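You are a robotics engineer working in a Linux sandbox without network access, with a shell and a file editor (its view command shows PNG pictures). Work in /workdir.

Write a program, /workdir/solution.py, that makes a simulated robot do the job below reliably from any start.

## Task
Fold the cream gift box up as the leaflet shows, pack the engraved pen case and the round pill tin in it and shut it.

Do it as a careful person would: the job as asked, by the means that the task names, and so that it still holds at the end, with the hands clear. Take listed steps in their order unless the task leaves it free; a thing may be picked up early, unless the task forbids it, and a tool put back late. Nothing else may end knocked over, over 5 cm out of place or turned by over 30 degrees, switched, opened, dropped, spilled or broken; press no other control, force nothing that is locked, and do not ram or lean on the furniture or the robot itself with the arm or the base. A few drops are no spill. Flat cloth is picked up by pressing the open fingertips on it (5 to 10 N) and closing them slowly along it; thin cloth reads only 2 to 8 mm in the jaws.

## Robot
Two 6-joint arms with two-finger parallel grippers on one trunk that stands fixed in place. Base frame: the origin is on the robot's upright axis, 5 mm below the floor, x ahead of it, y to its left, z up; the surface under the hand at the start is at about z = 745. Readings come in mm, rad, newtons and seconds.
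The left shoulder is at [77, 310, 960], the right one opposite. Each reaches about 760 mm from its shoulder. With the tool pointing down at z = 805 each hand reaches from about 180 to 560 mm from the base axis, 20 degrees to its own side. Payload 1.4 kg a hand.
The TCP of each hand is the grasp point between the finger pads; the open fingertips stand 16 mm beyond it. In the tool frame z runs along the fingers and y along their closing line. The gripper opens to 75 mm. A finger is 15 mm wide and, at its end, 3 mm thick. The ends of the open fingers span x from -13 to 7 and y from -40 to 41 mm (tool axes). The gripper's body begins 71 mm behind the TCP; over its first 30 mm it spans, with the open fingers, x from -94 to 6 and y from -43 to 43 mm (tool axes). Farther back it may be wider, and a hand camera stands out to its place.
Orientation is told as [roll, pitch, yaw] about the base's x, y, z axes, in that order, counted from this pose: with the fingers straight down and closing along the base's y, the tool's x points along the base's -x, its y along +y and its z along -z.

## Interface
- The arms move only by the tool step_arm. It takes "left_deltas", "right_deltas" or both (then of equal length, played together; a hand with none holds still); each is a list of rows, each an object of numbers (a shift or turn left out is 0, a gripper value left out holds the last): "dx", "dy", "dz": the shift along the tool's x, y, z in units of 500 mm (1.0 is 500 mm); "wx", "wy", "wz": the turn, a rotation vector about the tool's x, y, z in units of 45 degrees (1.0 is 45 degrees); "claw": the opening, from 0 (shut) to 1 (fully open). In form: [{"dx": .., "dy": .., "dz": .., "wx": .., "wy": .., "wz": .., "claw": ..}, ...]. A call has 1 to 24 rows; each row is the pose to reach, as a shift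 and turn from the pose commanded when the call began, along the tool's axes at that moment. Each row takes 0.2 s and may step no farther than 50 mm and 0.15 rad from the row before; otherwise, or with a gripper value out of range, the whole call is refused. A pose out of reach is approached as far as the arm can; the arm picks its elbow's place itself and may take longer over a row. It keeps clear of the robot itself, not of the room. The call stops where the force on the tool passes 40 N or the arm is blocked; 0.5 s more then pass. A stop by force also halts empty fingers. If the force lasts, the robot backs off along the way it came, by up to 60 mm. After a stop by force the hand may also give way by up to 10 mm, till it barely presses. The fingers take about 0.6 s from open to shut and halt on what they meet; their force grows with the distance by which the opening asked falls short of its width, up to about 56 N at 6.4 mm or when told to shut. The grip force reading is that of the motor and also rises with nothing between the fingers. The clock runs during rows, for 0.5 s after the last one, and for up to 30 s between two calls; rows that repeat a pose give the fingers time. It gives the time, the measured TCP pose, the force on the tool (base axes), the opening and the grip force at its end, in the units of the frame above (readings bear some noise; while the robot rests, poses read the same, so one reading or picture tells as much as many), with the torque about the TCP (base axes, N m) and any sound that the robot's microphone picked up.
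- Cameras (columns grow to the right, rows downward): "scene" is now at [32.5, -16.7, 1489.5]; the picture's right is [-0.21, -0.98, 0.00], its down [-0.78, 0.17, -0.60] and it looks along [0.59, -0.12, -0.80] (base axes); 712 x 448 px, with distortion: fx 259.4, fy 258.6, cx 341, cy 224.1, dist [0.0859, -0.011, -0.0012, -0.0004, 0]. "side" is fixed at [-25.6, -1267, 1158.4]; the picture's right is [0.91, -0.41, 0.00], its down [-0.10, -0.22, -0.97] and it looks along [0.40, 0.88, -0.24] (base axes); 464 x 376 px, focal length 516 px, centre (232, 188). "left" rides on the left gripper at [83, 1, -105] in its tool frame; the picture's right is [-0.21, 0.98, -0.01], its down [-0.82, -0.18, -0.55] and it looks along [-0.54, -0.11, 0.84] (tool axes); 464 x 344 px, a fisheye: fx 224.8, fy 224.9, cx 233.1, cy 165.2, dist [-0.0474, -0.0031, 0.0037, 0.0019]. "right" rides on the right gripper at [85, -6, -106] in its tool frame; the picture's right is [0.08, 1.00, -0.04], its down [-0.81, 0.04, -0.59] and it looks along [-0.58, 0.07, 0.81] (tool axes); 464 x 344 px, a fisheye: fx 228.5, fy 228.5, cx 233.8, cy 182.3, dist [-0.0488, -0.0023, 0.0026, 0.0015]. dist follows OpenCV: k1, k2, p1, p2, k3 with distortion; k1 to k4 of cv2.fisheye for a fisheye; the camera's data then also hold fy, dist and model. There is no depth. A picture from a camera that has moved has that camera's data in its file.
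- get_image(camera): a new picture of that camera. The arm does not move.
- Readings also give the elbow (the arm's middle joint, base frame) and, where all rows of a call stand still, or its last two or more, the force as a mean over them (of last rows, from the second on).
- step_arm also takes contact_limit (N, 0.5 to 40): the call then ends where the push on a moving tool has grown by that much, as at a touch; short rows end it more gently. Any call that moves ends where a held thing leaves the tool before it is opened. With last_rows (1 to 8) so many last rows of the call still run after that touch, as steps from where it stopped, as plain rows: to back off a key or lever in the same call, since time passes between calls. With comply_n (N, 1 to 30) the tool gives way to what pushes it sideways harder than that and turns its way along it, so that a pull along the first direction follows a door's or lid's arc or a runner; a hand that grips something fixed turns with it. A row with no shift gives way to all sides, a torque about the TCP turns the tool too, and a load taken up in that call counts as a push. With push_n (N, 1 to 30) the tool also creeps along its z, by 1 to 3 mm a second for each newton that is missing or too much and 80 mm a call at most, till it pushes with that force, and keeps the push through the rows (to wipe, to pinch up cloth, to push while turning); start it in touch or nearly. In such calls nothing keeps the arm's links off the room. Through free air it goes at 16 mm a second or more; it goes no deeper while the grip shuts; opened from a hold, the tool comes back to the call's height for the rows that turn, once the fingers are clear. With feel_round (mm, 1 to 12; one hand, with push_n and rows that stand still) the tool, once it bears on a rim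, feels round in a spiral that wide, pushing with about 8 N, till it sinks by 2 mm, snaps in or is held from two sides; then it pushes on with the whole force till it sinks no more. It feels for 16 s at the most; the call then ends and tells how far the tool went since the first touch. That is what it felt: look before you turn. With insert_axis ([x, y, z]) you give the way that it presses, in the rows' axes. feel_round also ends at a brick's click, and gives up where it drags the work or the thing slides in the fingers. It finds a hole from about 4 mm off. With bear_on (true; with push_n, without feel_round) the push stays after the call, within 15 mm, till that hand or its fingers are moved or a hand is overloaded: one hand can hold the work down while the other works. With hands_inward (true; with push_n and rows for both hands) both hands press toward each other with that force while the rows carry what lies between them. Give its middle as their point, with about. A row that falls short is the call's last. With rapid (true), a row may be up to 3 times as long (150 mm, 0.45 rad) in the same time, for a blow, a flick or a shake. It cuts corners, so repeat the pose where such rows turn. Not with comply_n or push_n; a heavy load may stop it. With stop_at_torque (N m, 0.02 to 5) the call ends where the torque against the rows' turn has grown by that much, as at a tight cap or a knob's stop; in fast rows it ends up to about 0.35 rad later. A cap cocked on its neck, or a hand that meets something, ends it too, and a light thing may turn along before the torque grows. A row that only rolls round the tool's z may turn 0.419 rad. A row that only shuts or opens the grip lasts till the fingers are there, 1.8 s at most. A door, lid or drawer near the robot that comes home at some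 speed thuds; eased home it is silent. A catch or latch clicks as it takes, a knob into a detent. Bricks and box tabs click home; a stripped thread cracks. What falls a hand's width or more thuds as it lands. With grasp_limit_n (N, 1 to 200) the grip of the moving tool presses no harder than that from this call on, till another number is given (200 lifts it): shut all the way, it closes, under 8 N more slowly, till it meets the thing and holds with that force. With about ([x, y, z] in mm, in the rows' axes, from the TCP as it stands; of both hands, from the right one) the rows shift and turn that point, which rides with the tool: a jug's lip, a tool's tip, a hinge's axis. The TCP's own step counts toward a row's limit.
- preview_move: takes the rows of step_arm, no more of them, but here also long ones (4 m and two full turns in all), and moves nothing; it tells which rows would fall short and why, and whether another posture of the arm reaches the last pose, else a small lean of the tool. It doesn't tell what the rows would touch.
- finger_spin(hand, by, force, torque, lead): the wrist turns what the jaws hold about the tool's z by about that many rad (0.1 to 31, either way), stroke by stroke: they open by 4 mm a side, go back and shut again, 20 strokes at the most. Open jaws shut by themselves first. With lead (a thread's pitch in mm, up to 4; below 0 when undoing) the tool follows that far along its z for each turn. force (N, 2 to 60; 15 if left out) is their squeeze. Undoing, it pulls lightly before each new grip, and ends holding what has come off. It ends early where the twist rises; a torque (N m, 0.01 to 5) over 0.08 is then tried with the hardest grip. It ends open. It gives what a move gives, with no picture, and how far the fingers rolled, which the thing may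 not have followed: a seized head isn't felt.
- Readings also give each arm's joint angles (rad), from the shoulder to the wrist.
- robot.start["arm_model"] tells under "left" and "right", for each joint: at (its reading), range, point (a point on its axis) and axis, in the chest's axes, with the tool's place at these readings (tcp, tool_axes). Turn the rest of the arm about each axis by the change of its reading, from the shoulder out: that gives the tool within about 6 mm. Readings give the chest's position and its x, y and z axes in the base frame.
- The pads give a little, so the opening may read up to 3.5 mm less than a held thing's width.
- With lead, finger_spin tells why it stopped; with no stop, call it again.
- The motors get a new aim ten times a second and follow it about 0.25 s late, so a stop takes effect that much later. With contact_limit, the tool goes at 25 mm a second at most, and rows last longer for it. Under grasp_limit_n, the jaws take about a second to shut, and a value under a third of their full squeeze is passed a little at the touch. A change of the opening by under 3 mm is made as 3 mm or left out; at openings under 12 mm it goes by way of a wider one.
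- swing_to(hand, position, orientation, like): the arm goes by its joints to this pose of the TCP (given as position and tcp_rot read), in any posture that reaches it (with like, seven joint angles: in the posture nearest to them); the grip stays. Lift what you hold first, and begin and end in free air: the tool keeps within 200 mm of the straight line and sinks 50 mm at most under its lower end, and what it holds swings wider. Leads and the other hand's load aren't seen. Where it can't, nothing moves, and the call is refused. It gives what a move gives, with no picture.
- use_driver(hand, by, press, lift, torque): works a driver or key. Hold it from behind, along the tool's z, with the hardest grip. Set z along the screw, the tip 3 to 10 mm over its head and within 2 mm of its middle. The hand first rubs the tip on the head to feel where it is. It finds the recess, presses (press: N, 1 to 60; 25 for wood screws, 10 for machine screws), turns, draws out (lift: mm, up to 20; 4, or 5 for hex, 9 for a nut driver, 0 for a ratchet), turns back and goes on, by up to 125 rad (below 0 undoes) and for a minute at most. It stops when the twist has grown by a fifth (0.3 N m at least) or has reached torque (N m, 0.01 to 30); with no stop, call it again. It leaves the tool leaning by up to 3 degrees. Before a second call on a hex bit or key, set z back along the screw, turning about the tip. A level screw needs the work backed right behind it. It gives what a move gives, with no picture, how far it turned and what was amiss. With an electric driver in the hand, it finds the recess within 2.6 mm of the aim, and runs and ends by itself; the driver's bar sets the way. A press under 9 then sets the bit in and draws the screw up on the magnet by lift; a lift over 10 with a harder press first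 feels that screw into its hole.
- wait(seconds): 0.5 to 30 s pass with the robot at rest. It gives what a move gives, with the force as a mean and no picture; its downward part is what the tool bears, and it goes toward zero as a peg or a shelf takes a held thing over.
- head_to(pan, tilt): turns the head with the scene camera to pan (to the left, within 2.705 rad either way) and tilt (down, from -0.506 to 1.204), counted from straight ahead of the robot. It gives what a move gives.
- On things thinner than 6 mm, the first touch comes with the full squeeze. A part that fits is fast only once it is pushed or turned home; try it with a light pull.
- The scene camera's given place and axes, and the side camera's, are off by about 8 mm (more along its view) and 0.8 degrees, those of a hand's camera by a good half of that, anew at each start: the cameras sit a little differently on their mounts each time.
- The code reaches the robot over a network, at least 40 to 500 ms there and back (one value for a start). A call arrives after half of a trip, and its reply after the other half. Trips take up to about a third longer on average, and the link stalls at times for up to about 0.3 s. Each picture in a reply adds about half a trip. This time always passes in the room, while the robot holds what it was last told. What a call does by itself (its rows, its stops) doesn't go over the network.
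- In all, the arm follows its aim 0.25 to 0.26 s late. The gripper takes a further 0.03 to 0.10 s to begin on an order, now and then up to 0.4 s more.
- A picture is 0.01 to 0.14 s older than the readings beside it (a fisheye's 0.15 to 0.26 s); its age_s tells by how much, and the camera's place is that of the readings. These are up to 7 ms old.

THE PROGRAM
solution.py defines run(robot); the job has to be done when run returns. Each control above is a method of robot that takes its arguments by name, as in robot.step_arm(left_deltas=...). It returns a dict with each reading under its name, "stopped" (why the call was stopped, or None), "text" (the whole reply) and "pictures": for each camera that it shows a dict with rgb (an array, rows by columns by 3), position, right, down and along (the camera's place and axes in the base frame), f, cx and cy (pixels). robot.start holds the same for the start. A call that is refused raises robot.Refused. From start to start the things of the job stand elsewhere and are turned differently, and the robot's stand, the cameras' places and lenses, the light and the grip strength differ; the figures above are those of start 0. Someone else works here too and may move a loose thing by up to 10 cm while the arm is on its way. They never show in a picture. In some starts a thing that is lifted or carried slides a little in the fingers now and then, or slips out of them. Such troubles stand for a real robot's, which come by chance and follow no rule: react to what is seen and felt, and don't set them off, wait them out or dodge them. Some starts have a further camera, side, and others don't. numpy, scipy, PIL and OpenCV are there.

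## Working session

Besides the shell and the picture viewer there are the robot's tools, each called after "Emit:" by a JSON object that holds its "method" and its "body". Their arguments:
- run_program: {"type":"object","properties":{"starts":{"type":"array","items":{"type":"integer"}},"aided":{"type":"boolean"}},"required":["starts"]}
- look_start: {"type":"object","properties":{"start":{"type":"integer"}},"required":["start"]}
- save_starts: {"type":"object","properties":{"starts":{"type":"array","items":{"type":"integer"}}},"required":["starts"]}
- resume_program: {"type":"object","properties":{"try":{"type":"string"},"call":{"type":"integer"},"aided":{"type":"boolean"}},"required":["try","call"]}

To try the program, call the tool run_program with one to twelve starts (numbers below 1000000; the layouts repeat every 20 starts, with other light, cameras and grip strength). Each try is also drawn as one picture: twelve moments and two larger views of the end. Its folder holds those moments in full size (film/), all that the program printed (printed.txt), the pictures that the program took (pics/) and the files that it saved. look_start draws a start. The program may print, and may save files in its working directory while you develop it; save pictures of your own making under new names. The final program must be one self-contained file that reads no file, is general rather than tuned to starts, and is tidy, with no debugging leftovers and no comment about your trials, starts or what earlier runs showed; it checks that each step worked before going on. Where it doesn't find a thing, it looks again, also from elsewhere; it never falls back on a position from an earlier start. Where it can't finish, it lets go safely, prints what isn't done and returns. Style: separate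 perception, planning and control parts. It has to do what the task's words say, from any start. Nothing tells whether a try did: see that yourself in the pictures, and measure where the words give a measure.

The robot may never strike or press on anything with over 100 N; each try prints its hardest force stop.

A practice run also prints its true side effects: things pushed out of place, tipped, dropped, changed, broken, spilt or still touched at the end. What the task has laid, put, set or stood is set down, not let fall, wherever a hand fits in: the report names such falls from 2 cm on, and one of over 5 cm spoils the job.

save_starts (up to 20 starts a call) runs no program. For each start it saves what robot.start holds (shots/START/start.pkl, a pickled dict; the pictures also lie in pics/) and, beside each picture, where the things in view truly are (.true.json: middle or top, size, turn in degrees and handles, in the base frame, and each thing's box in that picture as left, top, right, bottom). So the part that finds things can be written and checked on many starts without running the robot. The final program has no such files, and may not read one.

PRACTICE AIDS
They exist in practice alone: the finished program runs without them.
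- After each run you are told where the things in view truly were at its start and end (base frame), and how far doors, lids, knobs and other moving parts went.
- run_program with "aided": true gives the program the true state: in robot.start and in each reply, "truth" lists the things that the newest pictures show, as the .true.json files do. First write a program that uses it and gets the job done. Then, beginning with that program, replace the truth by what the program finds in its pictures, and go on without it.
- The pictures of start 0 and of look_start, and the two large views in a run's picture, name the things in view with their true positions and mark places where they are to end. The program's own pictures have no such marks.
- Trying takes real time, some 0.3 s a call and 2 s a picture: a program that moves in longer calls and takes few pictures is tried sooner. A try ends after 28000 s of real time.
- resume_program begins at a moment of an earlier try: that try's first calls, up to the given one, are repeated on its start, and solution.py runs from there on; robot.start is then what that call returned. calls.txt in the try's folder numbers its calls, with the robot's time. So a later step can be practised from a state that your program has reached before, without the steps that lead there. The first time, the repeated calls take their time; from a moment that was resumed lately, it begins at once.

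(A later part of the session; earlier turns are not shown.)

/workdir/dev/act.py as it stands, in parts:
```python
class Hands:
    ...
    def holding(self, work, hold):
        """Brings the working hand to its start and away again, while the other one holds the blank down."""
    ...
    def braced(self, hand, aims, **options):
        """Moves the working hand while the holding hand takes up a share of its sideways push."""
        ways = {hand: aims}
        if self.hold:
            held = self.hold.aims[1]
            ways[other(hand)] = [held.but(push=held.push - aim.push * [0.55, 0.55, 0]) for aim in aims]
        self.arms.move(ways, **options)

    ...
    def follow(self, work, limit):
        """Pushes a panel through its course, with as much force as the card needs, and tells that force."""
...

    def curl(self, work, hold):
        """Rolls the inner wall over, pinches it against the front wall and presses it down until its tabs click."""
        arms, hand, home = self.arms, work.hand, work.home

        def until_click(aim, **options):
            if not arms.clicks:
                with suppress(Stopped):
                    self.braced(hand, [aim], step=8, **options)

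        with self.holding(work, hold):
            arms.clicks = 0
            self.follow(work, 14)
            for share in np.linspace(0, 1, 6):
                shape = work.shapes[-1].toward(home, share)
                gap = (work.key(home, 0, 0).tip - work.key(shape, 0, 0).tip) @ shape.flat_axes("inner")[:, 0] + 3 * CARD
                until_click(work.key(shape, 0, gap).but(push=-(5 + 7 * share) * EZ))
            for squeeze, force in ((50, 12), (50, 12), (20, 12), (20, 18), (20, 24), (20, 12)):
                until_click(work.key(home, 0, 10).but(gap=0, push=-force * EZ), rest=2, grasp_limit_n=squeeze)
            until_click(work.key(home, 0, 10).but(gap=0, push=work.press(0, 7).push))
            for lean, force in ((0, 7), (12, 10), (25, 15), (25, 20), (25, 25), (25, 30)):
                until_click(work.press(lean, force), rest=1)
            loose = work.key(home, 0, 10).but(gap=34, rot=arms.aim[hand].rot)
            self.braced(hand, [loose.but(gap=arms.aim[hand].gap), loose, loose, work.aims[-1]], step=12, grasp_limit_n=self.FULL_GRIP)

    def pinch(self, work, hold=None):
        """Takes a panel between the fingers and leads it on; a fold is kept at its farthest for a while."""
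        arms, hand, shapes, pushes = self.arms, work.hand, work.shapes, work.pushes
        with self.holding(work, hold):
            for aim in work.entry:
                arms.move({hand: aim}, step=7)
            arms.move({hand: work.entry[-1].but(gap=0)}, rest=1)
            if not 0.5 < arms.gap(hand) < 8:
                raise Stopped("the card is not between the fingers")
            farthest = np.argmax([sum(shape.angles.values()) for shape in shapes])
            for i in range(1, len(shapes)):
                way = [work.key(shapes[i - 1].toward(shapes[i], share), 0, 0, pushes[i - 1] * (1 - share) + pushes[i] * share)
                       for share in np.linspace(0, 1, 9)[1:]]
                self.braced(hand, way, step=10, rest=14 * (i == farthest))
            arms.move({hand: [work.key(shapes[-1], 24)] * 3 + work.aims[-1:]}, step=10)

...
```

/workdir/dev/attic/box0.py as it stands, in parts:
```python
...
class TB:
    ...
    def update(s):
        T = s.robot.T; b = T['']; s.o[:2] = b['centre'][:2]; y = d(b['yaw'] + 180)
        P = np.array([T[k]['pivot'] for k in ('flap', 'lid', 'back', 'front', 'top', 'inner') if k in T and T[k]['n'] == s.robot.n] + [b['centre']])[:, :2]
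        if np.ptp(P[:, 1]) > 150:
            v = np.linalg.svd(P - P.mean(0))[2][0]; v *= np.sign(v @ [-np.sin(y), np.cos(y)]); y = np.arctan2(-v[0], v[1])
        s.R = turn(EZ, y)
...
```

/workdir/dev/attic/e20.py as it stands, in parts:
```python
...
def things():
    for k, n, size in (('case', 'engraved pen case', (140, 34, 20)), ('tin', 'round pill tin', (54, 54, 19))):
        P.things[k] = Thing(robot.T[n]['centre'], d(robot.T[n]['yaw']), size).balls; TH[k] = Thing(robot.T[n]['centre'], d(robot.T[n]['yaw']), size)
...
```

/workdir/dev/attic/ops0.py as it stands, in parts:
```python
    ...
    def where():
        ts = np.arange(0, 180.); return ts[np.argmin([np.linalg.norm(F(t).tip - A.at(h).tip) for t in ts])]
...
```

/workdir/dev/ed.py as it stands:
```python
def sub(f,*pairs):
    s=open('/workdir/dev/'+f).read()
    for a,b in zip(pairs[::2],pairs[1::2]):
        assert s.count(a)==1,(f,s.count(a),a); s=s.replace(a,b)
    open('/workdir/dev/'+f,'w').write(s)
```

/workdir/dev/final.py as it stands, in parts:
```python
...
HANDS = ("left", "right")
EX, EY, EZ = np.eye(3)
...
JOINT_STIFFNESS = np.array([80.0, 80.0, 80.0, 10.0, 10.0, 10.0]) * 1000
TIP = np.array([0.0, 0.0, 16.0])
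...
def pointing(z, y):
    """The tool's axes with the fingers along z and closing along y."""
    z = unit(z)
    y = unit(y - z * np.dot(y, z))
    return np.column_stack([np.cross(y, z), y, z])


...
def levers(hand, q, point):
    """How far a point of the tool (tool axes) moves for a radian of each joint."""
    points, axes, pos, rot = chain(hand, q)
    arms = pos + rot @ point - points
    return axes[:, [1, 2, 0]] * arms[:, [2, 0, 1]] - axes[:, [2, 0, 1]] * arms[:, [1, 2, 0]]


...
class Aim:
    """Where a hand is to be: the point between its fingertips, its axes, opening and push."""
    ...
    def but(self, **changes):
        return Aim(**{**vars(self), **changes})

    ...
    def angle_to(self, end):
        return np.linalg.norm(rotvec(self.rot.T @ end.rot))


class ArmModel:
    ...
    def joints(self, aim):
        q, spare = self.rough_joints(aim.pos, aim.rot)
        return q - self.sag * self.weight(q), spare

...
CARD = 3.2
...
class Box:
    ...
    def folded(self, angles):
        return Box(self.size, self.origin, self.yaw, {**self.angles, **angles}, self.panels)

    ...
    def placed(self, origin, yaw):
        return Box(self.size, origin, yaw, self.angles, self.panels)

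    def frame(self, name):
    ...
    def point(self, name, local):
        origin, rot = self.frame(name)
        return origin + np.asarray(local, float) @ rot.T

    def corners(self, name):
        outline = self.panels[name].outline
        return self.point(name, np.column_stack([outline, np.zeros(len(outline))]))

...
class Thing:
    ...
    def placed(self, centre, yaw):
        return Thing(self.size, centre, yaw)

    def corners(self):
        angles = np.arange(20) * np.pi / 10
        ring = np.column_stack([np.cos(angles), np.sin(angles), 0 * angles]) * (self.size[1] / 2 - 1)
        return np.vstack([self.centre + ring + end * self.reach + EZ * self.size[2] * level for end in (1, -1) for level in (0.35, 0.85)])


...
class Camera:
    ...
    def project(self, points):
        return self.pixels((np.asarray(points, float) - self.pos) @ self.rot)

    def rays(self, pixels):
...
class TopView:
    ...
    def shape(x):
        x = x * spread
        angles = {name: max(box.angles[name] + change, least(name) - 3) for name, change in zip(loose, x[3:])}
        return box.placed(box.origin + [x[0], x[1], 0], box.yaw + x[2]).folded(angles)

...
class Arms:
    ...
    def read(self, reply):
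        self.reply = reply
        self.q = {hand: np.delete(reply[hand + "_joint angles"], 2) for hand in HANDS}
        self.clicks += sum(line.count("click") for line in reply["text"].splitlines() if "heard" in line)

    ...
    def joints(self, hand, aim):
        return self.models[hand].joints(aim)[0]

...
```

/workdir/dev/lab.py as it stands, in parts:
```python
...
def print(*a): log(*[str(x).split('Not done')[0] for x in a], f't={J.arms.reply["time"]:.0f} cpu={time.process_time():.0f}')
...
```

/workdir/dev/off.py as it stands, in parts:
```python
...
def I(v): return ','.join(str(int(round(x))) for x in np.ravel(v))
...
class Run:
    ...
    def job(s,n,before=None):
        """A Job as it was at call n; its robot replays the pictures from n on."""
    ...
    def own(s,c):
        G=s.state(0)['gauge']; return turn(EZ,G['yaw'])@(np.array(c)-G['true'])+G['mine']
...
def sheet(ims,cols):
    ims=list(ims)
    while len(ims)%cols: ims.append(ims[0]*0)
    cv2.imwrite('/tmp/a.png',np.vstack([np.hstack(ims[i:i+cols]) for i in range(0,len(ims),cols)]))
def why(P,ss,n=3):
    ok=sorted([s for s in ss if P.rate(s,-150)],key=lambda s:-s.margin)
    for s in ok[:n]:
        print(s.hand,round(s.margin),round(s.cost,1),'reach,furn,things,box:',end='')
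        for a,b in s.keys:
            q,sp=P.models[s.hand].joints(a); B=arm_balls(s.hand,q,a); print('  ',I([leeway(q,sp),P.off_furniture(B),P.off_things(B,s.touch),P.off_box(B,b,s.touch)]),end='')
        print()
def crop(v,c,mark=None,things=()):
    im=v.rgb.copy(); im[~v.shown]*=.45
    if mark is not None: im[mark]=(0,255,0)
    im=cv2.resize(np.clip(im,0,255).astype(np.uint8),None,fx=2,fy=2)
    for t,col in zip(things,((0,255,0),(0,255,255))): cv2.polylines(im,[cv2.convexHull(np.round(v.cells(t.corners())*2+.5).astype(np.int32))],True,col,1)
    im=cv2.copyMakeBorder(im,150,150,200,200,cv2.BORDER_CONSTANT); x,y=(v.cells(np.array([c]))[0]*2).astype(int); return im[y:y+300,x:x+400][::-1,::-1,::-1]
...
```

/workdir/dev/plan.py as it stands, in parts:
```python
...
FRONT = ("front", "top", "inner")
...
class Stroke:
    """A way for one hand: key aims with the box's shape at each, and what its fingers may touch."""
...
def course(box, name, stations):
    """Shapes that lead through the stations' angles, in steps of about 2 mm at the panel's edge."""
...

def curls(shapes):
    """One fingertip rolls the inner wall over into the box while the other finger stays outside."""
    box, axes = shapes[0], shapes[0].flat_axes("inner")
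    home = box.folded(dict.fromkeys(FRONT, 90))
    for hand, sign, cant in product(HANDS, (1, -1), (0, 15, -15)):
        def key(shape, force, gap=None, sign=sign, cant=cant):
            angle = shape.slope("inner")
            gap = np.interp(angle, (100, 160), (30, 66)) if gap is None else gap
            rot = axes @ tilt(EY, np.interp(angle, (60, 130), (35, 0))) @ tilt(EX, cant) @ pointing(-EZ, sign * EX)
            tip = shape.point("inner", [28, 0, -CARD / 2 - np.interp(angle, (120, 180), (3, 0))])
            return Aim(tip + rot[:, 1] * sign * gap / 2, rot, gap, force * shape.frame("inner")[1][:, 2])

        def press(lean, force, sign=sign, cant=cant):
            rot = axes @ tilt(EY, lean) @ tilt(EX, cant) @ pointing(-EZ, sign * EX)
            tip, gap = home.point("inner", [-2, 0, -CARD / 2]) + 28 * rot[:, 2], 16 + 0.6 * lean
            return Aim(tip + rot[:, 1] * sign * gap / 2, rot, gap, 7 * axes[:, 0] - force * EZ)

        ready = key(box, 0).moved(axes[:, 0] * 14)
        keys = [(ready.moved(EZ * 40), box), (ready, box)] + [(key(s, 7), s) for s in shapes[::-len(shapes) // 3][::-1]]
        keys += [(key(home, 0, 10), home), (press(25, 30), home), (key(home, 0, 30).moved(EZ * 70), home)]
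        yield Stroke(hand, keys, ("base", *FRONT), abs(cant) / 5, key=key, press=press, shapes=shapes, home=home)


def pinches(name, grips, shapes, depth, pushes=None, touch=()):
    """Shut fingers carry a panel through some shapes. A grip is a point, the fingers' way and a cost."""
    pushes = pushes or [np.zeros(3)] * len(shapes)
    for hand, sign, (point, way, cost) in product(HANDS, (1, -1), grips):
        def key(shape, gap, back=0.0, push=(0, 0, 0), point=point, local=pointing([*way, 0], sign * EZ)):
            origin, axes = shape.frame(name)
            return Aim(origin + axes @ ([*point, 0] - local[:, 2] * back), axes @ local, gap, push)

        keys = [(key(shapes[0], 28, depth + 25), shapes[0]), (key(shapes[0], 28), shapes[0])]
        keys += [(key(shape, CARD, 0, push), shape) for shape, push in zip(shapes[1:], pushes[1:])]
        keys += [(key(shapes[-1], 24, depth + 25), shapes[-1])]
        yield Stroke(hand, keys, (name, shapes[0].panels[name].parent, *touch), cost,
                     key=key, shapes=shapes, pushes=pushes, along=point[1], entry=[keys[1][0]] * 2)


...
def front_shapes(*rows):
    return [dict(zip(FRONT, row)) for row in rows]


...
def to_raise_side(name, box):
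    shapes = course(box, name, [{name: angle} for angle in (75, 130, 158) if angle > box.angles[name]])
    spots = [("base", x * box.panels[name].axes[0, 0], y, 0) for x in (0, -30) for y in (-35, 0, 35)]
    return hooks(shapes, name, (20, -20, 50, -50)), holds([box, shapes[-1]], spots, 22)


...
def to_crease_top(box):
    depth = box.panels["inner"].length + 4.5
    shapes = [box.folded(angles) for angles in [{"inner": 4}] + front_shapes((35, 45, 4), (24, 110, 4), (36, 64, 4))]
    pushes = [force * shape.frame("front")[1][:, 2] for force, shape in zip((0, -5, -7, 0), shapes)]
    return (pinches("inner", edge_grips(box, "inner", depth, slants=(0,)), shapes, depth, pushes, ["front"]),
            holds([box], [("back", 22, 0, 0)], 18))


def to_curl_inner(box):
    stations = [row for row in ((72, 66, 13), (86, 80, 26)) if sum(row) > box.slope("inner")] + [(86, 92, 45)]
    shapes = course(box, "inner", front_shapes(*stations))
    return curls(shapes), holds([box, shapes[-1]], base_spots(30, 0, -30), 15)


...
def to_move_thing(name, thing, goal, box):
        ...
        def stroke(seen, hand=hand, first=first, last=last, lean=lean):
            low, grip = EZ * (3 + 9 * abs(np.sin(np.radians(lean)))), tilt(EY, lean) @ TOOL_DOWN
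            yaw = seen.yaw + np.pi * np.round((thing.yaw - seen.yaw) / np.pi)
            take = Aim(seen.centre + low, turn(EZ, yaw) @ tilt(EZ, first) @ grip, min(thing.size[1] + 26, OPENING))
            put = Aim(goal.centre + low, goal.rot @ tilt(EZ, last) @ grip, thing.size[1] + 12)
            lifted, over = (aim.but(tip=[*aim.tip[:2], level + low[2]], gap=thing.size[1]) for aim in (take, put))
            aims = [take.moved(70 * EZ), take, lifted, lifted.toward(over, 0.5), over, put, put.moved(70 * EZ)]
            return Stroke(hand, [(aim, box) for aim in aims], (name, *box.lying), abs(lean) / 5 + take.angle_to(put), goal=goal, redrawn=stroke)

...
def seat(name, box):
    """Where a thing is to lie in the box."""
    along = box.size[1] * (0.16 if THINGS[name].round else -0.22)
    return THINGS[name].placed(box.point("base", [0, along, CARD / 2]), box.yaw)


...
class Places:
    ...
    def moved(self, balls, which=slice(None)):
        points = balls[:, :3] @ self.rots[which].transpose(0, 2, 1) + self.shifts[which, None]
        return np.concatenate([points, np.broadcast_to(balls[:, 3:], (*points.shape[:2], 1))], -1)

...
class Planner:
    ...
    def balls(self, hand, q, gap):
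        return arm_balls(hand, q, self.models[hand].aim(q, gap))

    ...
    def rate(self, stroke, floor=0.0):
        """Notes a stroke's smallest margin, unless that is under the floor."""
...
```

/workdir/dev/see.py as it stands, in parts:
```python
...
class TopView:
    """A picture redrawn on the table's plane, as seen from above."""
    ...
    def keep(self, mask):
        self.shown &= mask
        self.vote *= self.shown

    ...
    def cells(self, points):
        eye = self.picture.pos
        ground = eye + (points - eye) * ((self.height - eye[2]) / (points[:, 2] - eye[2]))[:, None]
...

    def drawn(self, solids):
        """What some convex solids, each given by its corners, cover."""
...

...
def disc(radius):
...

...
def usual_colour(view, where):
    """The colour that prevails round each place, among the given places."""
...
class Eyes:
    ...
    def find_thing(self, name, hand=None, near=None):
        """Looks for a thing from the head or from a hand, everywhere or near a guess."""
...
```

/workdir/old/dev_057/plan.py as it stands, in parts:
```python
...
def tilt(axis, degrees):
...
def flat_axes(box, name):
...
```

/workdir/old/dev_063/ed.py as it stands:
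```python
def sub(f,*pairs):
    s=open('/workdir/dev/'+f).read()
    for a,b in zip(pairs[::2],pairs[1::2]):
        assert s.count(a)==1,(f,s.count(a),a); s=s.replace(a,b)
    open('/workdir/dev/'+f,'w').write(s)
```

```bash
cd /workdir/dev && python tr.py 064:2 399 428 l front top inner fe+ fe- box 2>&1 | cut -c1-95;  python tr.py 064:2 446 467 l front top inner fe+ fe- box 2>&1 | cut -c1-95
```

```text
399 71,70,14,90,90 b0,0,0/0 | 1,98,63 e1,1,0 f0,-1,-1 g65 
400 74,76,15,92,90 b0,0,0/0 | 1,93,56 e1,3,1 f0,-1,-2 g65 
401 80,77,18,100,94 b0,0,0/0 | 0,86,51 e0,1,3 f0,0,-3 g65 
402 80,86,19,100,94 b0,0,0/0 | -1,85,44 e-1,0,4 f0,0,-3 g65 
403 79,89,20,98,92 b0,0,0/0 | -1,87,41 e-1,-2,8 f0,1,-7 g65 
404 79,87,24,97,91 b0,0,0/0 | 0,87,40 e0,-3,9 f0,3,-8 g65 
405 80,85,30,95,90 b0,0,0/0 | 0,88,38 e0,-2,8 f0,4,-8 g65 
406 80,85,29,93,89 b0,0,0/0 | -1,88,38 e-1,-2,7 f0,4,-8 g65 
407 80,85,29,92,89 b0,0,0/0 | -1,88,38 e-1,-2,7 f0,4,-9 g65 
408 91,96,29,92,92 b0,0,0/0 | 0,71,32 e0,1,2 f0,0,-8 g26 
409 91,98,34,92,92 b0,0,0/0 | -2,70,32 e-2,-1,4 f0,0,-9 g24 stopped in row 1 (left hand): the h
410 88,96,45,90,90 b-1,0,0/0 | -1,72,30 e-1,-1,6 f0,0,-12 g22 stopped in row 3 (left hand): the
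411 89,92,67,90,90 b-1,-3,1/0 | -1,74,30 e-1,0,7 f0,0,-15 g15 stopped in row 6 (left hand): the
412 89,96,62,90,90 b-1,-1,0/0 | 1,77,27 e1,0,6 f0,-1,-16 g15 
413 90,93,66,90,90 b-1,-1,0/0 | -1,76,27 e-1,-3,7 f0,0,-16 g15 
414 90,93,66,90,90 b-1,-1,0/0 | -1,76,27 e-1,-3,7 f0,0,-16 g15 
415 90,93,67,90,90 b-1,-1,0/0 | -1,76,27 e-1,-3,7 f0,0,-16 g15 
416 89,93,66,90,90 b-1,-1,0/0 | 0,77,27 e0,-2,7 f0,0,-16 g15 
417 89,93,66,90,90 b-1,-1,0/0 | 1,77,27 e1,-2,7 f0,0,-22 g15 
418 89,94,66,90,90 b-1,-1,0/0 | -1,77,26 e-1,-1,6 f0,0,-27 g15 
419 89,94,65,90,90 b-1,-1,0/0 | 1,78,27 e1,-1,7 f0,0,-16 g15 
420 89,94,65,90,90 b-1,-1,0/0 | -1,78,27 e-1,0,7 f0,7,-11 g15 
421 89,95,64,90,90 b-1,-1,0/0 | -1,79,26 e-1,-3,4 f0,7,-8 g16 
422 89,95,64,90,90 b-1,-1,0/0 | 0,81,20 e0,2,0 f0,7,-9 g24 
423 89,95,64,90,90 b-1,-1,0/0 | 0,79,7 e0,3,-11 f0,8,-9 g30 
424 89,95,64,90,90 b-1,-1,0/0 | 1,79,5 e1,3,-13 f0,9,-13 g30 
425 89,95,64,90,90 b-1,-1,0/0 | 1,79,1 e1,3,-17 f0,9,-17 g30 
426 89,95,64,90,90 b-1,-1,0/0 | 0,79,0 e0,3,-18 f0,10,-22 g30 
427 51,56,37,87,88 b-1,0,0/0 | 3,91,89 e3,2,-2 f0,-1,1 g29 
428 51,56,37,87,88 b-1,-1,0/0 | 24,316,371 e-2,2,2 f0,-1,1 g29 
446 72,68,51,96,89 b0,-1,0/0 | 0,86,39 e0,-4,8 f0,2,-7 g66 
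447 73,66,53,95,89 b0,-1,0/0 | -1,86,38 e-1,-4,7 f0,3,-7 g66 
448 73,63,57,94,89 b0,-1,0/0 | 0,86,37 e0,-4,7 f0,4,-7 g66 
449 73,64,56,93,89 b0,-1,0/0 | -1,86,37 e-1,-4,6 f0,4,-7 g66 
450 89,82,57,91,91 b0,-1,0/0 | 0,72,28 e0,1,-3 f0,0,-5 g26 
451 90,91,58,92,92 b0,-1,0/0 | -1,73,23 e-1,1,-5 f0,0,-4 g23 
452 89,96,62,91,91 b0,-1,0/0 | -2,74,19 e-2,1,-6 f0,0,-5 g20 
453 89,93,67,90,90 b0,-1,0/0 | -1,74,19 e-1,0,-4 f0,0,-8 g18 
454 90,86,76,90,90 b0,-1,0/0 | -1,75,19 e-1,-2,-2 f0,0,-10 g17 
455 89,76,94,90,90 b0,-1,0/0 | -1,78,18 e-1,0,-2 f0,1,-12 g14 
456 90,72,99,90,90 b0,-1,0/0 | -1,78,18 e-1,-1,-2 f0,1,-12 g12 
457 90,71,109,90,90 b0,0,0/0 | -1,80,18 e-1,1,-2 f0,0,-12 g9 
458 90,72,108,90,90 b0,0,0/0 | -1,80,18 e-1,1,-2 f0,0,-12 g9 
459 90,72,108,90,90 b0,0,0/0 | -1,80,17 e-1,2,-3 f0,0,-17 g9 
460 90,72,108,90,90 b0,0,0/0 | -1,79,17 e-1,1,-3 f0,0,-23 g9 
461 90,72,108,90,90 b0,0,0/0 | -1,81,18 e-1,2,-2 f0,0,-12 g8 
462 90,72,108,90,90 b0,0,0/0 | -2,82,19 e-2,3,-1 f0,7,-7 g8 
463 90,78,103,90,90 b0,0,0/0 | -3,86,17 e-3,4,-5 f0,7,-4 g16 
464 90,80,99,90,90 b0,0,0/0 | -2,84,11 e-2,5,-9 f0,7,-2 g24 
465 90,80,98,90,90 b0,0,0/0 | -1,80,8 e-1,4,-11 f0,9,-8 g29 
466 90,80,98,90,90 b0,0,0/0 | -2,88,88 e-2,-1,-2 f0,0,2 g29 
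467 90,80,98,90,90 b0,0,0/0 | 26,317,371 e0,4,1 f1,0,-1 g29 
```

```bash
cd /workdir/dev && python - <<'E'
from ed import sub
s=open('plan.py').read(); a=s.index('def curls('); b=s.index('def pinches(')
open('plan.py','w').write(s[:a]+'''def curls(shapes):
    """One fingertip rolls the inner wall over into the box while the other finger comes to back up the front wall."""
    box, axes = shapes[0], shapes[0].flat_axes("inner")
    home, height = box.folded(dict.fromkeys(FRONT, 90)), box.size[2]
    for hand, sign, cant in product(HANDS, (1, -1), (0, 15, -15)):
        def key(shape, force, gap=None, sign=sign, cant=cant):
            slope = shape.slope("inner")
            lean = np.interp(slope, (185, 220), (20, 0))
            tip = shape.point("inner", [height - np.interp(slope, (200, 242, 270), (16, 8, 12)), 0, -CARD / 2 - np.interp(slope, (120, 180), (3, 0))])
            if gap is None:
                span = (shape.point("front", [height - 12, 0, -CARD / 2]) - tip) @ axes[:, 0] / np.cos(np.radians(lean))
                gap = span + np.interp(shape.angles["front"], (45, 78, 87), (30, 14, 0))
            rot = axes @ tilt(EY, lean) @ tilt(EX, cant) @ pointing(-EZ, sign * EX)
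            return Aim(tip + rot[:, 1] * sign * gap / 2, rot, gap, force * axes @ tilt(EY, -min(slope, 163)) @ EZ)

        ready = key(box, 0).moved(-14 * box.frame("inner")[1][:, 2])
        keys = [(ready.moved(EZ * 40), box), (ready, box)] + [(key(s, 6), s) for s in shapes[::-len(shapes) // 3][::-1]]
        keys += [(key(home, 0), home), (key(home, 0, 30).moved(EZ * 70), home)]
        yield Stroke(hand, keys, ("base", *FRONT), abs(cant) / 5, key=key, shapes=shapes, home=home)


'''+s[b:])
sub('plan.py','''    stations = [row for row in ((72, 66, 13), (86, 80, 26)) if sum(row) > box.slope("inner")] + [(86, 92, 45)]
    shapes = course(box, "inner", front_shapes(*stations))''','''    rest = [box.angles[name] for name in FRONT]
    shapes = course(box, "inner", front_shapes(*np.maximum([(74, 66, 13), (88, 76, 20), (90, 90, 28), (90, 94, 58)], rest)))''',
'(75, 130, 158)','(75, 130, 154)')
s=open('act.py').read(); a=s.index('    def curl('); b=s.index('    def pinch(')
open('act.py','w').write(s[:a]+'''    def curl(self, work, hold):
        """Rolls the inner wall over and pinches it to the front wall; held by one finger only, its tabs then drop home."""
        arms, hand, home = self.arms, work.hand, work.home
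        out = home.flat_axes("front")[:, 0]
        with self.holding(work, hold):
            arms.clicks = 0
            self.follow(work, 26)
            for lift in (0, 0, 6):
                for gap in (20, 12, 0, 0):
                    with suppress(Stopped):
                        self.braced(hand, [work.key(home, 0).moved(-out * max(gap - 10, 0) / 2).but(gap=gap, push=lift * EZ)], rest=1)
                for gap, outward, down in ((0, 7, 3), (18, 7, 7), (18, 3, 7), (18, 0, 0)):
                    with suppress(Stopped):
                        self.braced(hand, [work.key(home, 0, max(gap, 10)).but(gap=gap, push=outward * out - down * EZ)], rest=3)
                    if arms.clicks and gap:
                        break
                if arms.clicks:
                    break
            self.braced(hand, [work.key(home, 0).but(gap=30)] * 2 + [work.aims[-1]], step=12)

'''+s[b:])
E
bash mk; python - <<'E'
exec(open('/workdir/dev/off.py').read())
R=Run('064:7'); J=R.job(450); P=J.planner; b=J.world.box; print(I(b.origin),b.yaw)
w,h=[list(s) for s in to_crease_top(b.placed([375,60,b.origin[2]],0))]
why(P,w,2)
s=max([s for s in w if P.rate(s,-150)],key=lambda s:s.margin)
for a in s.aims:
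    q=P.models[s.hand].joints(a)[0]; print(I(q*100),I(100*levers(s.hand,q,TIP)@a.push/JOINT_STIFFNESS))
E
python tr.py 064:2 378 386 l front top inner | cut -c1-90;  python tr.py 064:2 672 692 lr tin case box | cut -c1-150
```

```text
400,242,744 -0.2759294573944931
left 0 0.0 reach,furn,things,box:   105,109,226,25   158,87,241,23   153,95,296,23   14,84,226,0   115,94,321,23   55,142,351,25
-13,56,177,98,87,-25 0,0,0,0,0,0
2,65,191,62,86,-6 0,0,0,0,0,0
28,59,181,74,147,21 -1,2,1,0,6,-1
62,111,118,143,222,73 -1,3,1,-7,-2,1
44,69,165,93,179,37 0,0,0,0,0,0
48,61,144,123,178,42 0,0,0,0,0,0
378 46,-1,6 | -1,117,33 e-1,0,-1 f0,0,0 g2 
379 43,34,7 | -1,119,31 e-1,-2,1 f0,3,-6 g2 
380 36,94,8 | -1,119,27 e-1,-5,4 f1,3,-6 g2 
381 36,94,8 | -1,119,27 e-1,-5,4 f1,3,-6 g2 
382 39,60,6 | 0,119,30 e0,0,-1 f0,0,0 g2 
383 39,53,8 | -2,100,104 e-2,-1,-1 f0,0,1 g24 
384 39,53,8 | 24,313,369 e-1,-1,0 f-1,0,1 g24 
386 39,53,8 | 24,314,372 e-1,0,2 f0,0,0 g24 
672  b0,-1,0/0 -9,-39,12/-180,0 16,292,8/4,0 | 11,295,9 e-2,1,0 f0,0,0 g75 | 16,-494,365 e-3,1,-2 f-1,0,1 g47 
673  b0,-1,0/0 -9,-39,12/-180,0 14,291,8/4,0 | 11,295,9 e-1,1,-1 f0,0,0 g51 | 16,-494,365 e-3,1,-2 f-1,0,1 g47 
674  b0,-1,0/0 -9,-39,12/-180,0 -2,24,77/-25,1 | -2,27,77 e-2,1,-2 f0,0,0 g51 | 16,-494,365 e-3,1,-2 f-1,0,1 g47 
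675  b0,-1,0/0 -9,-39,12/-180,0 -2,24,11/-25,1 | -2,27,11 e-2,1,-1 f0,0,1 g51 | 16,-494,365 e-3,1,-2 f-1,0,1 g47 
676  b0,-1,0/0 -9,-39,12/-180,0 -2,24,11/-25,0 | 1,27,83 e1,1,0 f0,0,1 g64 | 16,-494,365 e-3,1,-2 f-1,0,1 g47 
677  b0,-1,0/0 -9,-39,12/-180,0 -2,24,11/-25,0 | 66,241,286 e44,-72,-83 f0,0,0 g64 | 16,-494,365 e-3,1,-2 f-1,0,1 g47 
678  b0,-1,0/0 -9,-39,12/-180,0 -2,24,11/-25,0 | 21,316,371 e-1,3,2 f1,0,-1 g64 | 16,-494,365 e-3,1,-2 f-1,0,1 g47 
683  b0,-1,0/0 -9,-39,12/-180,0 -2,24,11/-25,0 | 49,110,147 e55,72,64 f0,0,0 g74 | 16,-494,365 e-3,1,-2 f-1,0,1 g47 
684  b0,-1,0/0 -9,-39,12/-180,0 -2,24,11/-25,0 | -6,38,82 e-1,0,0 f0,0,0 g74 | 16,-494,365 e-3,1,-2 f-1,0,1 g47 
687  b0,-1,0/0 -9,-39,12/-180,0 -2,24,11/-25,0 | -8,32,17 e-2,-7,5 f0,1,0 g74 | 16,-494,365 e-3,1,-2 f-1,0,1 g47 
688  b1,-1,0/0 -10,-42,12/-179,0 -11,2,11/-27,0 | -9,32,15 e-3,-7,3 f0,1,-1 g0 | 16,-494,365 e-3,1,-2 f-1,0,1 g47 
689  b1,-1,0/0 -10,-42,12/-179,0 -11,2,11/-27,0 | -10,31,15 e-1,0,0 f0,0,0 g0 | 16,-494,365 e-3,1,-2 f-1,0,1 g47 
690  b0,0,0/0 -10,-41,12/-179,0 -11,3,11/-27,0 | -8,59,94 e0,2,0 f0,-1,-1 g0 | 16,-494,365 e-3,1,-2 f-1,0,1 g47 
691  b0,0,0/0 -10,-41,12/-179,0 -11,3,11/-27,0 | 53,256,293 e31,-57,-76 f-1,0,1 g0 | 16,-494,365 e-3,1,-2 f-1,0,1 g47 
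692  b0,0,0/0 -10,-41,12/-179,0 -11,3,11/-27,0 | 23,312,371 e0,0,2 f0,0,0 g0 | 16,-494,365 e-3,1,-2 f-1,0,1 g47 
```

```bash
cd /workdir/dev && sed -n '/^class Thing/,$p' shape.py | head -52; sed -n '/^def search_thing/,/^def calibrate/p' see.py; sed -n '/^class Eyes/,$p' see.py; sed -n 63,70p off.py
```

```text
class Thing:
    """A flat thing with rounded ends: its length, width and height, and the middle of its underside."""

    def __init__(self, size, centre=(400, 0, 745), yaw=0.0):
        self.size, self.centre, self.yaw = np.array(size, float), np.array(centre, float), yaw
        self.rot, self.round = turn(EZ, yaw), size[0] == size[1]
        self.reach = self.rot[:, 0] * (size[0] - size[1]) / 2
        middle = self.centre + EZ * (size[2] - size[1] / 2)
        self.balls = beads(middle - self.reach, middle + self.reach, 1 if self.round else 7, size[1] / 2 + 3)

    def placed(self, centre, yaw):
        return Thing(self.size, centre, yaw)

    def corners(self):
        angles = np.arange(20) * np.pi / 10
        ring = np.column_stack([np.cos(angles), np.sin(angles), 0 * angles]) * (self.size[1] / 2 - 1)
        return np.vstack([self.centre + ring + end * self.reach + EZ * self.size[2] * level for end in (1, -1) for level in (0.35, 0.85)])


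THINGS = {"pen case": Thing((140, 34, 20)), "pill tin": Thing((54, 54, 19))}


def borders(outline):
    edges = np.roll(outline, -1, 0) - outline
    normals = edges[:, ::-1] * [1, -1] / np.linalg.norm(edges, axis=1)[:, None]
    return normals, (outline * normals).sum(1)


def beyond(flat, outline):
    """How far points lie outside a convex, anticlockwise outline (below 0 inside)."""
    normals, offsets = borders(outline)
    return (flat @ normals.T - offsets).max(-1)


class World:
    """What is known of the box, the table and the things to pack."""

    def __init__(self):
        self.box = self.table = None
        self.things = {}
        self.doubt = 25.0

    def without_things(self):
        bare = World()
        bare.box, bare.table, bare.doubt = self.box, self.table, self.doubt
        return bare
def search_thing(view, floor, thing):
    """The best place for a thing on the table or the box's floor, and how well it fits there."""
    ground = np.where(floor[..., None], usual_colour(view, view.shown & floor), usual_colour(view, view.shown & ~floor))
    on_card = unlike(view.rgb, ground, 0.9, 1.15) / 0.08 if thing.round else unlike(view.rgb, ground, 0.55, 1.15) / 0.035
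    odd = np.where(floor, on_card, unlike(view.rgb, ground, 0.55, 1.15) / 0.08)
    bright = view.rgb[..., 1] > np.where(floor, 0.7, 0.55) * view.picture.card[1]
    votes = np.where(view.shown, np.clip(odd - 1.6, -1, 1), -0.3)
    votes = np.where((bright == thing.round) & (votes > 0), votes * 0.6, votes)
    tries = [thing.placed(thing.centre, yaw) for yaw in np.arange(0, np.pi, np.pi if thing.round else np.pi / 60)]
    (score, shift), thing = max(((view.search(votes, [t.corners()], 10), t) for t in tries), key=lambda t: t[0][0])
    thing = thing.placed(thing.centre + shift, thing.yaw)
    score, shift = view.search(votes, [thing.corners()], 10)
    return thing.placed(thing.centre + shift, thing.yaw), score


def calibrate(box, scene, views):
class Eyes:
    """Takes pictures and keeps the world up to date from them."""

    def __init__(self, robot, arms, world):
        self.robot, self.arms, self.world = robot, arms, world
        self.height, self.first, self.rim = 745.0, None, None

    def shot(self, camera):
        return self.robot.get_image(camera=camera)["pictures"][camera]

    def through(self, hand):
        self.arms.pause()
        return HandPicture(self.shot(hand), self.height, self.arms.models[hand], self.arms.q[hand], self.arms.pull(hand))

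    def overview(self):
        picture = Picture(self.shot("scene"), self.height)
        picture.pos, picture.rot, picture.bloom = self.first.pos, self.first.rot, self.first.bloom
        return self.from_above(picture)

    def from_above(self, picture):
        view = TopView(picture, self.height)
        view.keep(self.world.table.bare)
        for hand in HANDS:
            view.hide(self.arms.balls(hand))
        return view

    def box_view(self):
        view = self.overview()
        for thing in self.world.things.values():
            view.hide(thing.balls)
        return view

    def find_blank(self):
        for pan, nod in ((0, 1.1), (0.25, 1.0), (-0.25, 1.0)):
            self.robot.head_to(pan=pan, tilt=nod)
            self.robot.wait(seconds=1)
            shot = self.shot("scene")
            view, finds = TopView(Picture(shot, self.height), self.height), []
            for yaw in (0, np.pi):
                box = search_box(view, Box((195, 175, 51), (420, 0, self.height), yaw), range(-88, 90, 4))[0]
                picture = Picture(shot, self.height)
                finds.append((*calibrate(box, picture, []), picture))
            box, share, self.first = max(finds, key=lambda find: find[1][0])
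            if share[0] > 0.5:
                self.adopt(box)
                return True
        return False

    def learn(self, views):
        box, shares = calibrate(self.world.box, self.first, views)
        hands = np.array([view.model.hand for view in views])
        if all(np.median(shares[1:][hands == hand]) > 0.45 for hand in HANDS):
            self.adopt(box)
            self.world.doubt = 0.0

    def adopt(self, box):
        self.height, self.rim = box.origin[2], Rim(box)
        self.world.box, self.world.table = box, Table(TopView(self.first, self.height), box)

    def box_moved(self):
        return misfit(self.box_view(), self.world.box)[0] > 9

    def track(self, expected):
        """Finds the box again: it may be as a move was to leave it, as it was before, or otherwise."""
        before, view, finds = self.world.box, self.box_view(), []
        changed = {name: 12.0 for name, angle in expected.angles.items() if angle != before.angles[name]}
        loose = {name: changed.get(name, 1.5) for name in before.panels if name != "base"}

        def score(box):
            misses = np.array([[(box.angles[name] - guess.angles[name]) / spread for name, spread in loose.items()]
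                               for guess in (expected, before)])
            return likeness(view, self.rim, box) - 12 * np.minimum(misses ** 2 + [[0], [0.7]], 6).min(0).sum()

        for turns, searched in ((range(-10, 11, 2), changed), (range(-60, 61, 3), loose)):
            for guess in {expected, before}:
                box = search_folds(fit_box(view.picture, self.rim, search_box(view, guess, turns)[0], {}), searched, score)
                finds.append(fit_box(view.picture, self.rim, box, {n: s for n, s in loose.items() if n in changed or box.angles[n]}))
            self.world.box = max(finds, key=score)
            if misfit(view, self.world.box).sum() < 7:
                return

    def find_thing(self, name, hand=None, near=None):
        """Looks for a thing from the head or from a hand, everywhere or near a guess."""
        view, box = self.from_above(self.through(hand)) if hand else self.overview(), self.world.box
        if near:
            view.keep(cv2.dilate(view.drawn([near.corners()]), disc(20)) > 0)
        for thing in (thing for known, thing in self.world.things.items() if known != name):
            view.hide(thing.balls)
        base, *rest = box.slabs()
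        view.keep((cv2.dilate(view.drawn(rest), disc(2)) == 0) & (view.points[..., 0] < 790))
        thing, score = search_thing(view, view.drawn([base]) > 0, THINGS[name].placed((near.centre if near else box.origin), 0))
        found = score > (0.27 if near else 0.4)
        sight = unit(thing.centre - view.picture.pos)
        if hand and near and sight[2] > -0.8:
            vague = unit(sight * [1, 1, 0])
            thing = thing.placed(thing.centre + vague * (vague @ (near.centre - thing.centre)), thing.yaw)
        if found:
            inside = (np.abs((thing.centre - box.origin) @ box.rot)[:2] < box.size[:2] / 2).all()
            self.world.things[name] = thing.placed([*thing.centre[:2], self.height + CARD * inside], thing.yaw)
        return found
def crop(v,c,mark=None,things=()):
    im=v.rgb.copy(); im[~v.shown]*=.45
    if mark is not None: im[mark]=(0,255,0)
    im=cv2.resize(np.clip(im,0,255).astype(np.uint8),None,fx=2,fy=2)
    for t,col in zip(things,((0,255,0),(0,255,255))): cv2.polylines(im,[cv2.convexHull(np.round(v.cells(t.corners())*2+.5).astype(np.int32))],True,col,1)
    im=cv2.copyMakeBorder(im,150,150,200,200,cv2.BORDER_CONSTANT); x,y=(v.cells(np.array([c]))[0]*2).astype(int); return im[y:y+300,x:x+400][::-1,::-1,::-1]
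R=Run('060:17'); n=[k for k in range(418,423) if R.L[k][1]=='get_image'][0]; J=R.job(n); v=J.eyes.box_view(); b=J.world.box
```

```bash
cd /workdir/dev && sed -i '/^R=Run(.060:17.)/d' off.py && sed -n '/^def unlike/,/^def [a-t]/p;/^def usual_colour/,/^$/p' see.py | head -24; sed -n '/^class TopView/,/^def /p' see.py | head -62; python - <<'E'
exec(open('/workdir/dev/off.py').read())
ims=[]
for rn,a,b,cam in (('064:2',649,658,'left'),('064:7',128,134,'left'),('064:2',679,682,'scene'),('064:2',683,688,'left')):
    R=Run(rn); n=[k for k in range(a,b+1) if R.L[k][1]=='get_image' and R.L[k][2]['camera']==cam][0]
    im=R.L[n][3]['pictures'][cam]['rgb']
    if cam=='scene': im=cv2.resize(im[170:285,230:385],(464,344),interpolation=cv2.INTER_CUBIC)
    ims.append(im[:,:,::-1].copy())
sheet(ims,2)
E
```

```text
def unlike(rgb, colour, darkest, brightest):
    """How far pixels are from all shades of a colour."""
    shade = np.clip((rgb * colour).sum(-1) / (colour ** 2).sum(-1), darkest, brightest)[..., None] * colour
    return np.linalg.norm(rgb - shade, axis=-1) / np.linalg.norm(shade, axis=-1)


def misfit(view, box):
def usual_colour(view, where):
    """The colour that prevails round each place, among the given places."""
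    filled = np.where(where[..., None], view.rgb, np.median(view.rgb[where], 0) if where.any() else 0)
    return cv2.medianBlur(np.clip(filled, 0, 255).astype(np.uint8), 81).astype(np.float32) + 1

class TopView:
    """A picture redrawn on the table's plane, as seen from above."""

    STEP, CORNER, SHAPE = 2.0, np.array([100.0, -760.0]), (400, 760)

    def __init__(self, picture, height):
        self.picture, self.height = picture, height
        self.points = grid(*(c + self.STEP * np.arange(n) for c, n in zip(self.CORNER, self.SHAPE)), [height])[:, :, 0]
        pixels = picture.project(self.points)
        self.rgb, self.vote = sample(picture.smooth, pixels), sample(picture.vote, pixels)
        self.shown = sample(np.ones_like(picture.vote), pixels) > 0.99

    def keep(self, mask):
        self.shown &= mask
        self.vote *= self.shown

    def hide(self, balls):
        """Leaves out what some balls cover."""
        mask, eye = np.zeros(self.SHAPE, np.uint8), self.picture.pos
        balls = balls[balls[:, 2] < eye[2] - 30]
        stretch = (eye[2] - self.height) * np.linalg.norm(balls[:, :3] - eye, axis=1) / (eye[2] - balls[:, 2]) ** 2
        for cell, radius in zip(self.cells(balls[:, :3]).astype(int).tolist(), (balls[:, 3] + 5) * stretch / self.STEP):
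            cv2.circle(mask, cell, int(radius), 1, -1)
        self.keep(mask == 0)

    def cells(self, points):
        eye = self.picture.pos
        ground = eye + (points - eye) * ((self.height - eye[2]) / (points[:, 2] - eye[2]))[:, None]
        return ((ground[:, :2] - self.CORNER) / self.STEP)[:, ::-1]

    def drawn(self, solids):
        """What some convex solids, each given by its corners, cover."""
        mask = np.zeros(self.SHAPE, np.uint8)
        for corners in solids:
            cv2.fillConvexPoly(mask, cv2.convexHull(np.round(self.cells(corners) * 16).astype(np.int32)), 1, shift=4)
        return mask

    def hull(self, mask):
        cells = cv2.convexHull(np.argwhere(mask).astype(np.int32))
        return cv2.approxPolyDP(cells, 1.5, True)[:, 0] * self.STEP + self.CORNER

    def search(self, votes, solids, ring, coarse=1):
        """The shift at which some solids cover the most votes, with the fewest in a ring round them."""
        mask = self.drawn(solids)
        pattern = 2.0 * mask - cv2.dilate(mask, disc(ring / self.STEP))
        x, y, w, h = cv2.boundingRect((pattern != 0).astype(np.uint8))
        if min(w, h) < 4:
            return -np.inf, np.zeros(3)
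        pattern = pattern[y:y + h:coarse, x:x + w:coarse].astype(np.float32)
        scores = cv2.matchTemplate(np.pad(votes, 30)[::coarse, ::coarse].astype(np.float32), pattern, cv2.TM_CCORR)
        cell = np.array(np.unravel_index(scores.argmax(), scores.shape)) * coarse - 30 - (y, x)
        return scores.max() / np.abs(pattern).sum(), np.r_[cell * self.STEP, 0]


def disc(radius):
```

View /tmp/a.png

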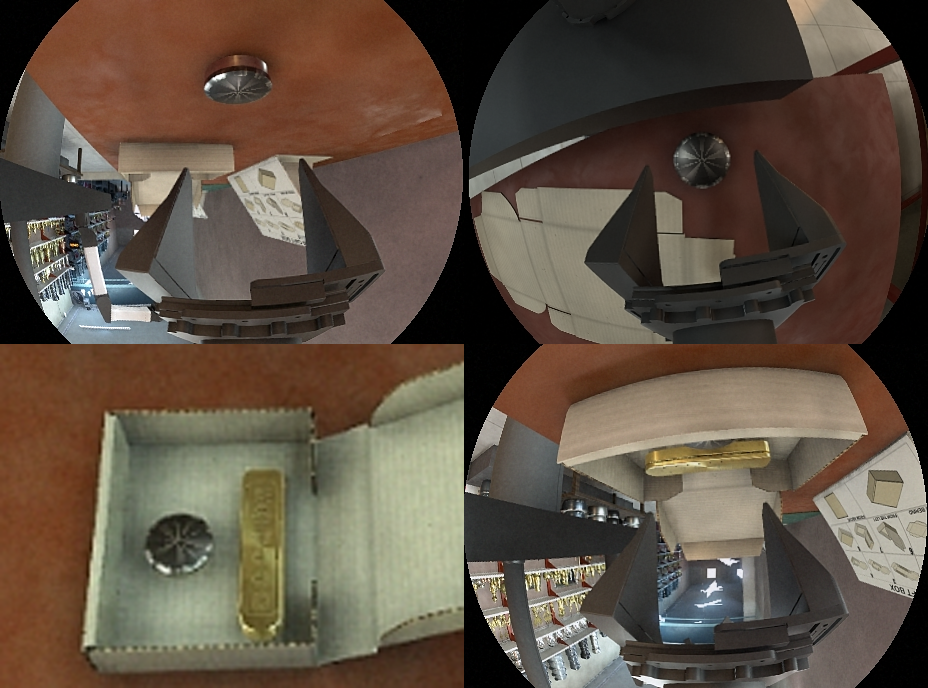

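```bash
cd /workdir/dev && python - <<'E'
from ed import sub
s=open('see.py').read(); a=s.index('        mask, eye = np.zeros(self.SHAPE, np.uint8), self.picture.pos\n        balls = '); b=s.index('    def cells(')
open('see.py','w').write(s[:a]+'''        sights = (balls[:, :3] - self.picture.pos).astype(np.float32)
        tangents = np.sqrt(np.maximum((sights ** 2).sum(1) - (balls[:, 3] + 5) ** 2, 0))
        free = self.shown.copy()
        free[self.shown] = (self.rays[self.shown] @ sights[tangents > 60].T < tangents[tangents > 60]).all(1)
        self.keep(free)

'''+s[b:])
sub('see.py','''        pixels = picture.project(self.points)
''','''        pixels, sights = picture.project(self.points), (self.points - picture.pos).astype(np.float32)
        self.rays = sights / np.linalg.norm(sights, axis=-1, keepdims=True)
''')
sub('plan.py','abs(lean) / 5 + take.angle_to(put)','abs(lean) / 2.5 + take.angle_to(put)')
E
bash mk; cat tth.py; cat > dbg.py <<'E'
exec(open('/workdir/dev/off.py').read())
ims=[]; S0=TopView.search; LAST={}
def S1(v,votes,*a,**k): LAST.update(v=v,votes=votes); return S0(v,votes,*a,**k)
TopView.search=S1
def dbg(rn,n,name,hand=None,near=None):
    R=Run(rn); n=min(k for k in R.L if k>=n and R.L[k][1]=='get_image' and R.L[k][2]['camera']==(hand or 'scene')); J=R.job(n)
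    near=seat(name,J.world.box) if near else J.world.things[name]
    ok=J.eyes.find_thing(name,hand,near); t=J.world.things[name]; v=LAST['v']; print(rn,n,ok,I(t.centre-R.own(R.T[n][name]['centre'])))
    ims.append(crop(v,near.centre,None,[t])); v.rgb=np.repeat((LAST['votes'][...,None]+1)*127,3,2); v.shown[:]=True; ims.append(crop(v,near.centre,None,[t]))
E
python - <<'E'
exec(open('/workdir/dev/dbg.py').read())
dbg('064:2',644,'pen case',None,1); dbg('064:2',649,'pill tin','left'); dbg('064:7',128,'pill tin','left'); sheet(ims[:2],2)
E
```

```text
"""tth.py runs…: finds the things again in logged scene pictures; prints score and error."""
exec(open('/workdir/dev/off.py').read())
_s=search_thing
def search_thing(*a):
    global SC; r=_s(*a); SC=r[1]; return r
def test(J,T,own,hand=None):
    o=[]
    for k in THINGS:
        J.world.things={}; ok=J.eyes.find_thing(k,hand); t=J.world.things.get(k)
        o.append(f'{SC*100:.0f}:'+(I((t.centre-own(T[k]['centre']))[:2]) if ok else 'NO'))
    return ' '.join(o)
if __name__=='__main__':
  for r in sys.argv[1:]:
    R=Run(r); o=[]
    for n in sorted(R.S)[::4]:
        J=R.job(n); J.world.box=R.truebox(n); o.append(test(J,R.T[n],R.own))
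    print(r,*o,sep=' | ')
064:2 647 True -1,45,-9
064:2 653 False -3,2,-8
064:7 130 True 2,0,-9
```

View /tmp/a.png

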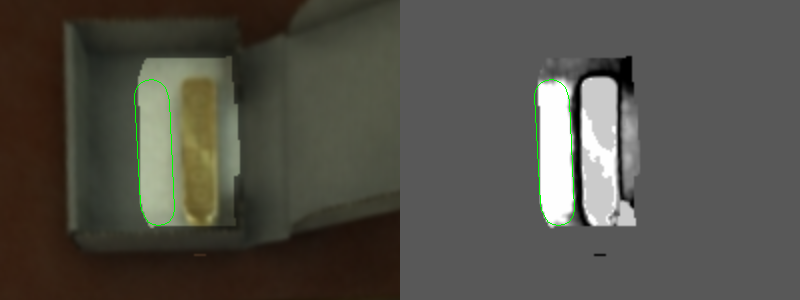

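```bash
cd /workdir/dev && python - <<'E'
from ed import sub
sub('see.py','''    filled = np.where(where[..., None], view.rgb, np.median(view.rgb[where], 0) if where.any() else 0)
    return cv2.medianBlur(np.clip(filled, 0, 255).astype(np.uint8), 81).astype(np.float32) + 1
''','''    light = view.rgb.mean(-1, keepdims=True) + 1
    parts = np.dstack([120 * view.rgb / light, light])
    filled = np.where(where[..., None], parts, np.median(parts[where], 0) if where.any() else 0)
    parts = cv2.medianBlur(np.clip(filled, 0, 255).astype(np.uint8), 81) + np.float32(0.5)
    return parts[..., :3] * parts[..., 3:] / 120
''',
'''def search_thing(view, floor, thing):
    """The best place for a thing on the table or the box's floor, and how well it fits there."""
    ground = np.where(floor[..., None], usual_colour(view, view.shown & floor), usual_colour(view, view.shown & ~floor))
''','''def search_thing(view, floor, thing, near):
    """The best place for a thing on the table or the box's floor, and how well it fits there."""
    bare = view.shown & (view.drawn([near.corners()] if near else []) == 0)
    ground = np.where(floor[..., None], usual_colour(view, bare & floor), usual_colour(view, bare & ~floor))
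    if near:
        view.keep(cv2.dilate(view.drawn([near.corners()]), disc(20)) > 0)
''',
'''        if near:
            view.keep(cv2.dilate(view.drawn([near.corners()]), disc(20)) > 0)
        for thing in (thing for known''','''        for thing in (thing for known''',
'else box.origin), 0))','else box.origin), 0), near)')
E
grep -n "usual_colour" see.py | cut -c1-140; bash mk; python - <<'E'
exec(open('/workdir/dev/dbg.py').read())
dbg('064:2',644,'pen case',None,1); dbg('064:2',649,'pill tin','left'); dbg('064:2',632,'pen case','right'); sheet(ims[2:],2)
E
```

```text
310:def usual_colour(view, where):
322:    ground = np.where(floor[..., None], usual_colour(view, bare & floor), usual_colour(view, bare & ~floor))
064:2 647 True 3,3,-9
064:2 653 False -3,2,-8
064:2 635 True 13,2,-9
```

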